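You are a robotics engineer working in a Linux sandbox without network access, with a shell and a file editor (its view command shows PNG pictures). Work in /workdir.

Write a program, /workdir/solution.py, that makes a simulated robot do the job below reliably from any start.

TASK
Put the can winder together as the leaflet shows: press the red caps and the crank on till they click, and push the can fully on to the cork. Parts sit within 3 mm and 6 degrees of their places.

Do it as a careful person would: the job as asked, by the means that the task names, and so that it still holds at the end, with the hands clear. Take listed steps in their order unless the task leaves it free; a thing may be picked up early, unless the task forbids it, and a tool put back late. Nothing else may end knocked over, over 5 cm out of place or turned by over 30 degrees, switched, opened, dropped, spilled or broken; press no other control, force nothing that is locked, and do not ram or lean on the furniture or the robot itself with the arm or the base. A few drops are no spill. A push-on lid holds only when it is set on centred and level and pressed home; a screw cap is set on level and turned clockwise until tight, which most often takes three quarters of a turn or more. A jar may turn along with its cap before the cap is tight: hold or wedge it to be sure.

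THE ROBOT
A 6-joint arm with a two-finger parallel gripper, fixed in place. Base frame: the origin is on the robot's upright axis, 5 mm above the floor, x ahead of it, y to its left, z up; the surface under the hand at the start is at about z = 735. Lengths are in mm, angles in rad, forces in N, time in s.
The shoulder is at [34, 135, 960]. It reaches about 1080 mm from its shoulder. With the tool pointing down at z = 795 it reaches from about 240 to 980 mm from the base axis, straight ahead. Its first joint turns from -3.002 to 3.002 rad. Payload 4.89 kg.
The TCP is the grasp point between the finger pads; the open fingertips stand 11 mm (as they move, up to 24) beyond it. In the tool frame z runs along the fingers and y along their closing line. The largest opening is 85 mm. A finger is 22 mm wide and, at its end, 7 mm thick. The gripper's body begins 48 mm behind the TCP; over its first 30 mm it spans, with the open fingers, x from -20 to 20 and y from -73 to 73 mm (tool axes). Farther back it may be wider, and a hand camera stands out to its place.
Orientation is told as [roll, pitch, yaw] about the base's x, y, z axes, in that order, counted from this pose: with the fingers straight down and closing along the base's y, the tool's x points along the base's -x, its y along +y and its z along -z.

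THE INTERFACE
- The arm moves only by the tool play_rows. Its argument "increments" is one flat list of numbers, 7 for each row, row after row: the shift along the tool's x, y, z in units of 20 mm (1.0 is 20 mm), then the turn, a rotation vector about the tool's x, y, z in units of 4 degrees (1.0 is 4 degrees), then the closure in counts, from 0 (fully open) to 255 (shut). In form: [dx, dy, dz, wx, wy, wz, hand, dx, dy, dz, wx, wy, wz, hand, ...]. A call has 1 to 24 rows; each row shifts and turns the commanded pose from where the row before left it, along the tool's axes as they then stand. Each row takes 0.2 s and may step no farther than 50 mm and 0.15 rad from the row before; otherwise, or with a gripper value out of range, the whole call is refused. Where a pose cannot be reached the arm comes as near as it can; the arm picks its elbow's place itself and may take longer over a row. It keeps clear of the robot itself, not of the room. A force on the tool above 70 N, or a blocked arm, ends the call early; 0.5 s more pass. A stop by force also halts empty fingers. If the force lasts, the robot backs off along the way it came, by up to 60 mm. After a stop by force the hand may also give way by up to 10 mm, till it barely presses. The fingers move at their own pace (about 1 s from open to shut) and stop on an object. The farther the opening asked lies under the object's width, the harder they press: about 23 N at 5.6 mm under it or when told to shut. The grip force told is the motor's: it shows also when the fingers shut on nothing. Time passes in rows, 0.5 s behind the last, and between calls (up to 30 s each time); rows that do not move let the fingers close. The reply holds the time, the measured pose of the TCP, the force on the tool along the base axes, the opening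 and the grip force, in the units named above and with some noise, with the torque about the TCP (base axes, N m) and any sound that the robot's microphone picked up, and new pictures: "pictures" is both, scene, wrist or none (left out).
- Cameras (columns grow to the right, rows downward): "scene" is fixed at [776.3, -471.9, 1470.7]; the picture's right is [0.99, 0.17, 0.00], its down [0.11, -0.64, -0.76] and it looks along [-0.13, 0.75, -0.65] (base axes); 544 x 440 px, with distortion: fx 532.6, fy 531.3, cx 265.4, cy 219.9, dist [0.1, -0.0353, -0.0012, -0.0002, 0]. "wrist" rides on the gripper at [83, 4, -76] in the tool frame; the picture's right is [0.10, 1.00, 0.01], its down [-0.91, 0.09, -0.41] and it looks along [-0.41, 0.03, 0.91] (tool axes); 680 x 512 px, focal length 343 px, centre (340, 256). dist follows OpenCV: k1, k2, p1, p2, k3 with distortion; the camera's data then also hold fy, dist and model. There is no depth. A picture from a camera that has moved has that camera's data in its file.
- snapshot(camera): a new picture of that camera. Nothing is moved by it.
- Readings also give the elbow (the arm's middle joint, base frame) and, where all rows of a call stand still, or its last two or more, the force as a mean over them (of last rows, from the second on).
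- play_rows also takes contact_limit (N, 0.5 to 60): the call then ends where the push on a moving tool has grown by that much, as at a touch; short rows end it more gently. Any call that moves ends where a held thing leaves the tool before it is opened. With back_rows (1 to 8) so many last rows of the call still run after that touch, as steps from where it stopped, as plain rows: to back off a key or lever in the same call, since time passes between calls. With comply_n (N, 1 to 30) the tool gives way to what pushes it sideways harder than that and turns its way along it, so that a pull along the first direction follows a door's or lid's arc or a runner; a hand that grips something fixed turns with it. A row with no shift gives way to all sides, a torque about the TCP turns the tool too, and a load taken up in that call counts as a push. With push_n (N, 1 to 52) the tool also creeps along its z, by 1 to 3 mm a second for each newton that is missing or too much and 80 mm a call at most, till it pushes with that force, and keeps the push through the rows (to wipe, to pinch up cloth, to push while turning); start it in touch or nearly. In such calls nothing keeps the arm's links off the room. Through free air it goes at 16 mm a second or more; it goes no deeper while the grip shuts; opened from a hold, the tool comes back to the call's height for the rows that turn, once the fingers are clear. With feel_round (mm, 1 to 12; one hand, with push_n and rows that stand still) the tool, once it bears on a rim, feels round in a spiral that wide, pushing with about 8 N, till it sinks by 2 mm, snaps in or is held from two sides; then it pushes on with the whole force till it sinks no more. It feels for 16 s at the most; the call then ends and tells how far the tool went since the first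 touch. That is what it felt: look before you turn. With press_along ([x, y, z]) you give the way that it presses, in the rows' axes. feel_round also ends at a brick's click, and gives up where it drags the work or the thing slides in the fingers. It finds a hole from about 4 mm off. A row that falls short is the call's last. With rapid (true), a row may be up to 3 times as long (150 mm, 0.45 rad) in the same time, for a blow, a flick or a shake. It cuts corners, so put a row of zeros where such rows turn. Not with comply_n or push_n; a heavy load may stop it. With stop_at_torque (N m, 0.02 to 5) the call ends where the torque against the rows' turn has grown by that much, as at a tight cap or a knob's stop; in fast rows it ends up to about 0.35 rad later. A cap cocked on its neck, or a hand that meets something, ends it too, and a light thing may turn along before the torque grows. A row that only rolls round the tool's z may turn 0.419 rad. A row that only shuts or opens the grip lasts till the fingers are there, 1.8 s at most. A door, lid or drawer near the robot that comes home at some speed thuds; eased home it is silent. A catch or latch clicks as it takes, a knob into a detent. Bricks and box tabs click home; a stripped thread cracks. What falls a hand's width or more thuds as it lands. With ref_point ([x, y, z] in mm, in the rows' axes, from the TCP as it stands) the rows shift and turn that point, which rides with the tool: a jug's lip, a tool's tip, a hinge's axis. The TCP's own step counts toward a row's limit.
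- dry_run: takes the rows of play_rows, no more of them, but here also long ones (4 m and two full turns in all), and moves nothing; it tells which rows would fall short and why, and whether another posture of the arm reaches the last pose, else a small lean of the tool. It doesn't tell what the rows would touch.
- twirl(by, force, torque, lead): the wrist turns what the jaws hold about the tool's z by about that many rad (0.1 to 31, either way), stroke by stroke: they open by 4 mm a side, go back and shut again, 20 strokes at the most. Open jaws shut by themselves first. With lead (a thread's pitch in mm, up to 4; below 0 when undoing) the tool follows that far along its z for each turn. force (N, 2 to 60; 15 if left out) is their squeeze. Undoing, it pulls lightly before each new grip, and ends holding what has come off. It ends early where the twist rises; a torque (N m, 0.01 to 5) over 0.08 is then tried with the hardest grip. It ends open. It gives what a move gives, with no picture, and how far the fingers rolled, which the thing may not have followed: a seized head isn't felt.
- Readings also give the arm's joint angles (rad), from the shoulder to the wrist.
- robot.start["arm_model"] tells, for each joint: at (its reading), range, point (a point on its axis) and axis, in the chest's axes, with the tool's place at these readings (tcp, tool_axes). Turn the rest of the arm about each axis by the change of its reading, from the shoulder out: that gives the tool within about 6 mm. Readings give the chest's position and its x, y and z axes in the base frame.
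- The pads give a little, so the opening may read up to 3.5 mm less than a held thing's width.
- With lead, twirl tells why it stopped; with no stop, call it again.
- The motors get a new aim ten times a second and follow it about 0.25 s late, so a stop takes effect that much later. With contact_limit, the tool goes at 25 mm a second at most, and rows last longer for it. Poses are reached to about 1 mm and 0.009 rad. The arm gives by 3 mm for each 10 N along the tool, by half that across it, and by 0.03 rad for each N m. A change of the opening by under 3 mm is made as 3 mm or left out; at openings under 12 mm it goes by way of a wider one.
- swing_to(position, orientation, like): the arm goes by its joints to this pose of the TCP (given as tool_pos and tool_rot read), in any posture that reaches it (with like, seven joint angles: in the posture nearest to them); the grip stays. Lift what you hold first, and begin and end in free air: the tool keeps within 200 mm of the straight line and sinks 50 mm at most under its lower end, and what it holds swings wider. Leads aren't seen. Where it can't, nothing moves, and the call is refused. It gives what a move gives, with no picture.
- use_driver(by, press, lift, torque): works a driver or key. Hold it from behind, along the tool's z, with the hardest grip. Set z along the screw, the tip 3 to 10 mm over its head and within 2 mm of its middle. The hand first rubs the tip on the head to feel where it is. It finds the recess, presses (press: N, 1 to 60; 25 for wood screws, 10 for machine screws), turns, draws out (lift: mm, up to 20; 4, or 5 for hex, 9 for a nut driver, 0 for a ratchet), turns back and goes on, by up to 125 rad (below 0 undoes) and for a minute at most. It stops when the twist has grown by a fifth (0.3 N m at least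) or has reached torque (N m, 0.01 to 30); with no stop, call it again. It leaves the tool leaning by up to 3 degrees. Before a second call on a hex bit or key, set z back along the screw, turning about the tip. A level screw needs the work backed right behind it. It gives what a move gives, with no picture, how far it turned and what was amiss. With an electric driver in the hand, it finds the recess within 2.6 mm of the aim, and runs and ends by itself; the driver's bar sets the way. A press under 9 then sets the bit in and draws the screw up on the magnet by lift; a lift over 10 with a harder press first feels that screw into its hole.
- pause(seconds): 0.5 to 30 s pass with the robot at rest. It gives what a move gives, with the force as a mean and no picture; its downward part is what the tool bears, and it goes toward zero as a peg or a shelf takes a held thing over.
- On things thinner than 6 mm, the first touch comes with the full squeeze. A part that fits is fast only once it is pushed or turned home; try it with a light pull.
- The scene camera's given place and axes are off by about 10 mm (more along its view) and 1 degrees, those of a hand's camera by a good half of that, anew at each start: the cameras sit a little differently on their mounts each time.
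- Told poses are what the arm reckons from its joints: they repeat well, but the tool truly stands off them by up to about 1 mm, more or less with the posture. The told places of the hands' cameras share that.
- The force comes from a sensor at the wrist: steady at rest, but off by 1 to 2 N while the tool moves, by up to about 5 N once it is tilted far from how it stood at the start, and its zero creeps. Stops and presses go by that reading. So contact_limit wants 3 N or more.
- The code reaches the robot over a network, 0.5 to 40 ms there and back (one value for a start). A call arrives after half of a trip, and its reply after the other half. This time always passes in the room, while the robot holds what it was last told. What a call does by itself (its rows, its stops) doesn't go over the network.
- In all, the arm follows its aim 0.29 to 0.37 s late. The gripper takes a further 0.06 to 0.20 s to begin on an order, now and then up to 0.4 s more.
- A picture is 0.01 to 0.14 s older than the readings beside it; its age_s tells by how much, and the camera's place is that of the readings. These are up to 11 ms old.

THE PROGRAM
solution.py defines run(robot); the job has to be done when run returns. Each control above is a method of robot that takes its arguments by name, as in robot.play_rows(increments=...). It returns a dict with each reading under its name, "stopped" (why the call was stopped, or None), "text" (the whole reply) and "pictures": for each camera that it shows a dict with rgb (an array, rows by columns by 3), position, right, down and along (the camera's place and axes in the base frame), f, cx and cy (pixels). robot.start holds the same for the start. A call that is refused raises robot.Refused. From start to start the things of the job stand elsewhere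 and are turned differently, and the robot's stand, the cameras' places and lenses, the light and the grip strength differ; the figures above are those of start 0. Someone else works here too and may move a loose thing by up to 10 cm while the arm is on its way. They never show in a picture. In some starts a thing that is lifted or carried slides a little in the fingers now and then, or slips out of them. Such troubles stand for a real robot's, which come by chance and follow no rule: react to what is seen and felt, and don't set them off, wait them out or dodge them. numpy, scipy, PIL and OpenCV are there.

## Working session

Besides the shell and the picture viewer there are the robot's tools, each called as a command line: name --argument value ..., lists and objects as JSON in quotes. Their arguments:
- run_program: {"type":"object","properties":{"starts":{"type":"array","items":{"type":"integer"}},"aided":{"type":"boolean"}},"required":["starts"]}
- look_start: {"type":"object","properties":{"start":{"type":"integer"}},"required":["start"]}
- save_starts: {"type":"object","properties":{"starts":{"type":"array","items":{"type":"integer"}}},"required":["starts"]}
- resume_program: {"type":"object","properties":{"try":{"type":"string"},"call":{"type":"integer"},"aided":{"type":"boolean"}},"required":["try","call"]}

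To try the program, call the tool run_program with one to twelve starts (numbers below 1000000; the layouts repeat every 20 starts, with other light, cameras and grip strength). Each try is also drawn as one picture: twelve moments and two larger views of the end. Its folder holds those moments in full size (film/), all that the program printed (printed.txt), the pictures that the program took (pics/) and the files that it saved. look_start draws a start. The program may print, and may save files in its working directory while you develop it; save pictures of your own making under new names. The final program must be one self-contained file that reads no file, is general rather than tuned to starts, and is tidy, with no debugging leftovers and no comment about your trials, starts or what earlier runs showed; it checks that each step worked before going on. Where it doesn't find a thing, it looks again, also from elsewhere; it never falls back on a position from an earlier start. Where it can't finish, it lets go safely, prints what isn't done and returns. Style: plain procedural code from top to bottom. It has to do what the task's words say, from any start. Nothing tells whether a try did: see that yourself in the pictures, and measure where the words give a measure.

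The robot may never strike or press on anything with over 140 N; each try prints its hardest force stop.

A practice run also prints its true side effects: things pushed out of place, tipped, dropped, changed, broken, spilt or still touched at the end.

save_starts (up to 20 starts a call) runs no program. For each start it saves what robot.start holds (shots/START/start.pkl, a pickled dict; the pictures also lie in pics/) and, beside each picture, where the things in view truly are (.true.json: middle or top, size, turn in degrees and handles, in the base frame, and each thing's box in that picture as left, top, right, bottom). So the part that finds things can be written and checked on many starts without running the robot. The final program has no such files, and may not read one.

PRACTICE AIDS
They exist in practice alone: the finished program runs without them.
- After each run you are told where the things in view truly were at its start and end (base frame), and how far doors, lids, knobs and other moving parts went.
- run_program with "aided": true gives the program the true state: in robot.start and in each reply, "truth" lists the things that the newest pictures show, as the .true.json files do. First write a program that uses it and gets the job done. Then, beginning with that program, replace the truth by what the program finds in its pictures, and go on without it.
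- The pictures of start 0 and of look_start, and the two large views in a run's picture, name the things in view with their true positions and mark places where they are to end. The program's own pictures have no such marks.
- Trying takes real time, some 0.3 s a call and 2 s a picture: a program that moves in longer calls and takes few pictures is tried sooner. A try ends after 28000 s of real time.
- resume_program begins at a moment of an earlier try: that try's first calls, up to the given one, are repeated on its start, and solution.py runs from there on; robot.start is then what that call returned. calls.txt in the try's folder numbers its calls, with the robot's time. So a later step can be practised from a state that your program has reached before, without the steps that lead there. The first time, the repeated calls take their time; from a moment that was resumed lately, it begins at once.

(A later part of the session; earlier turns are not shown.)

View /workdir/view/s6.png

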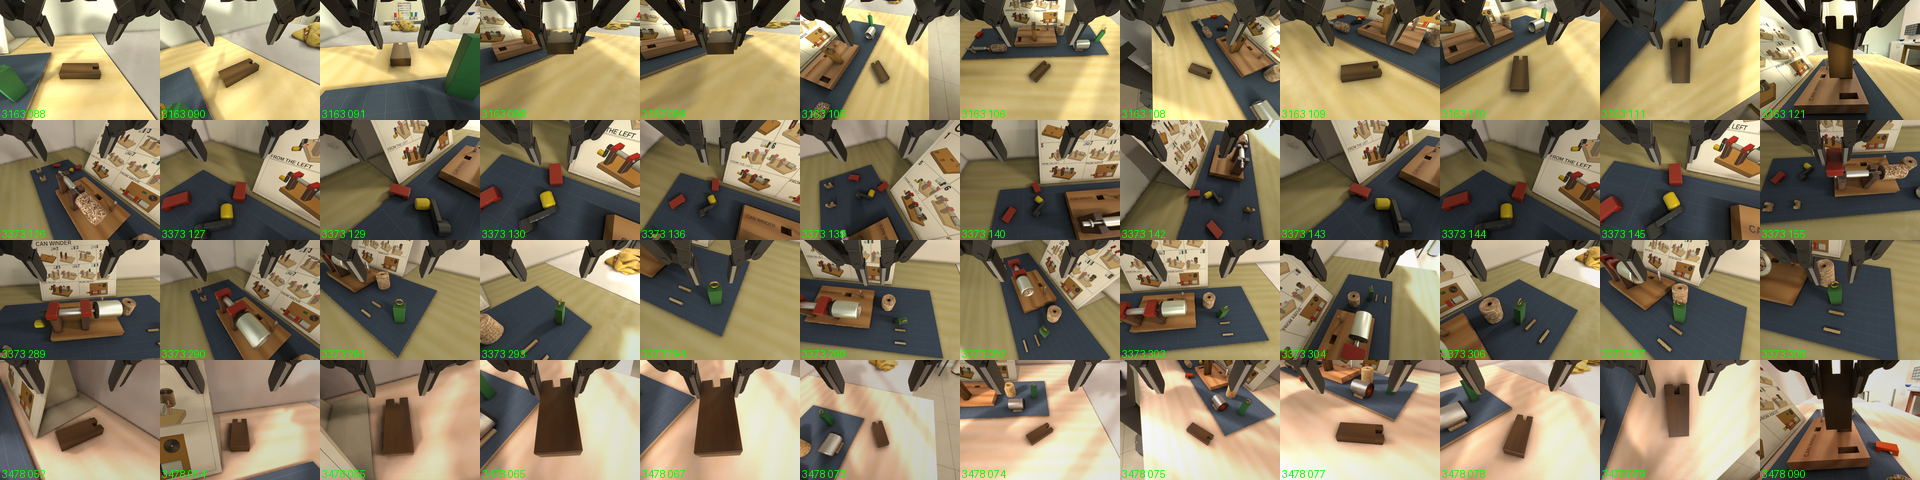

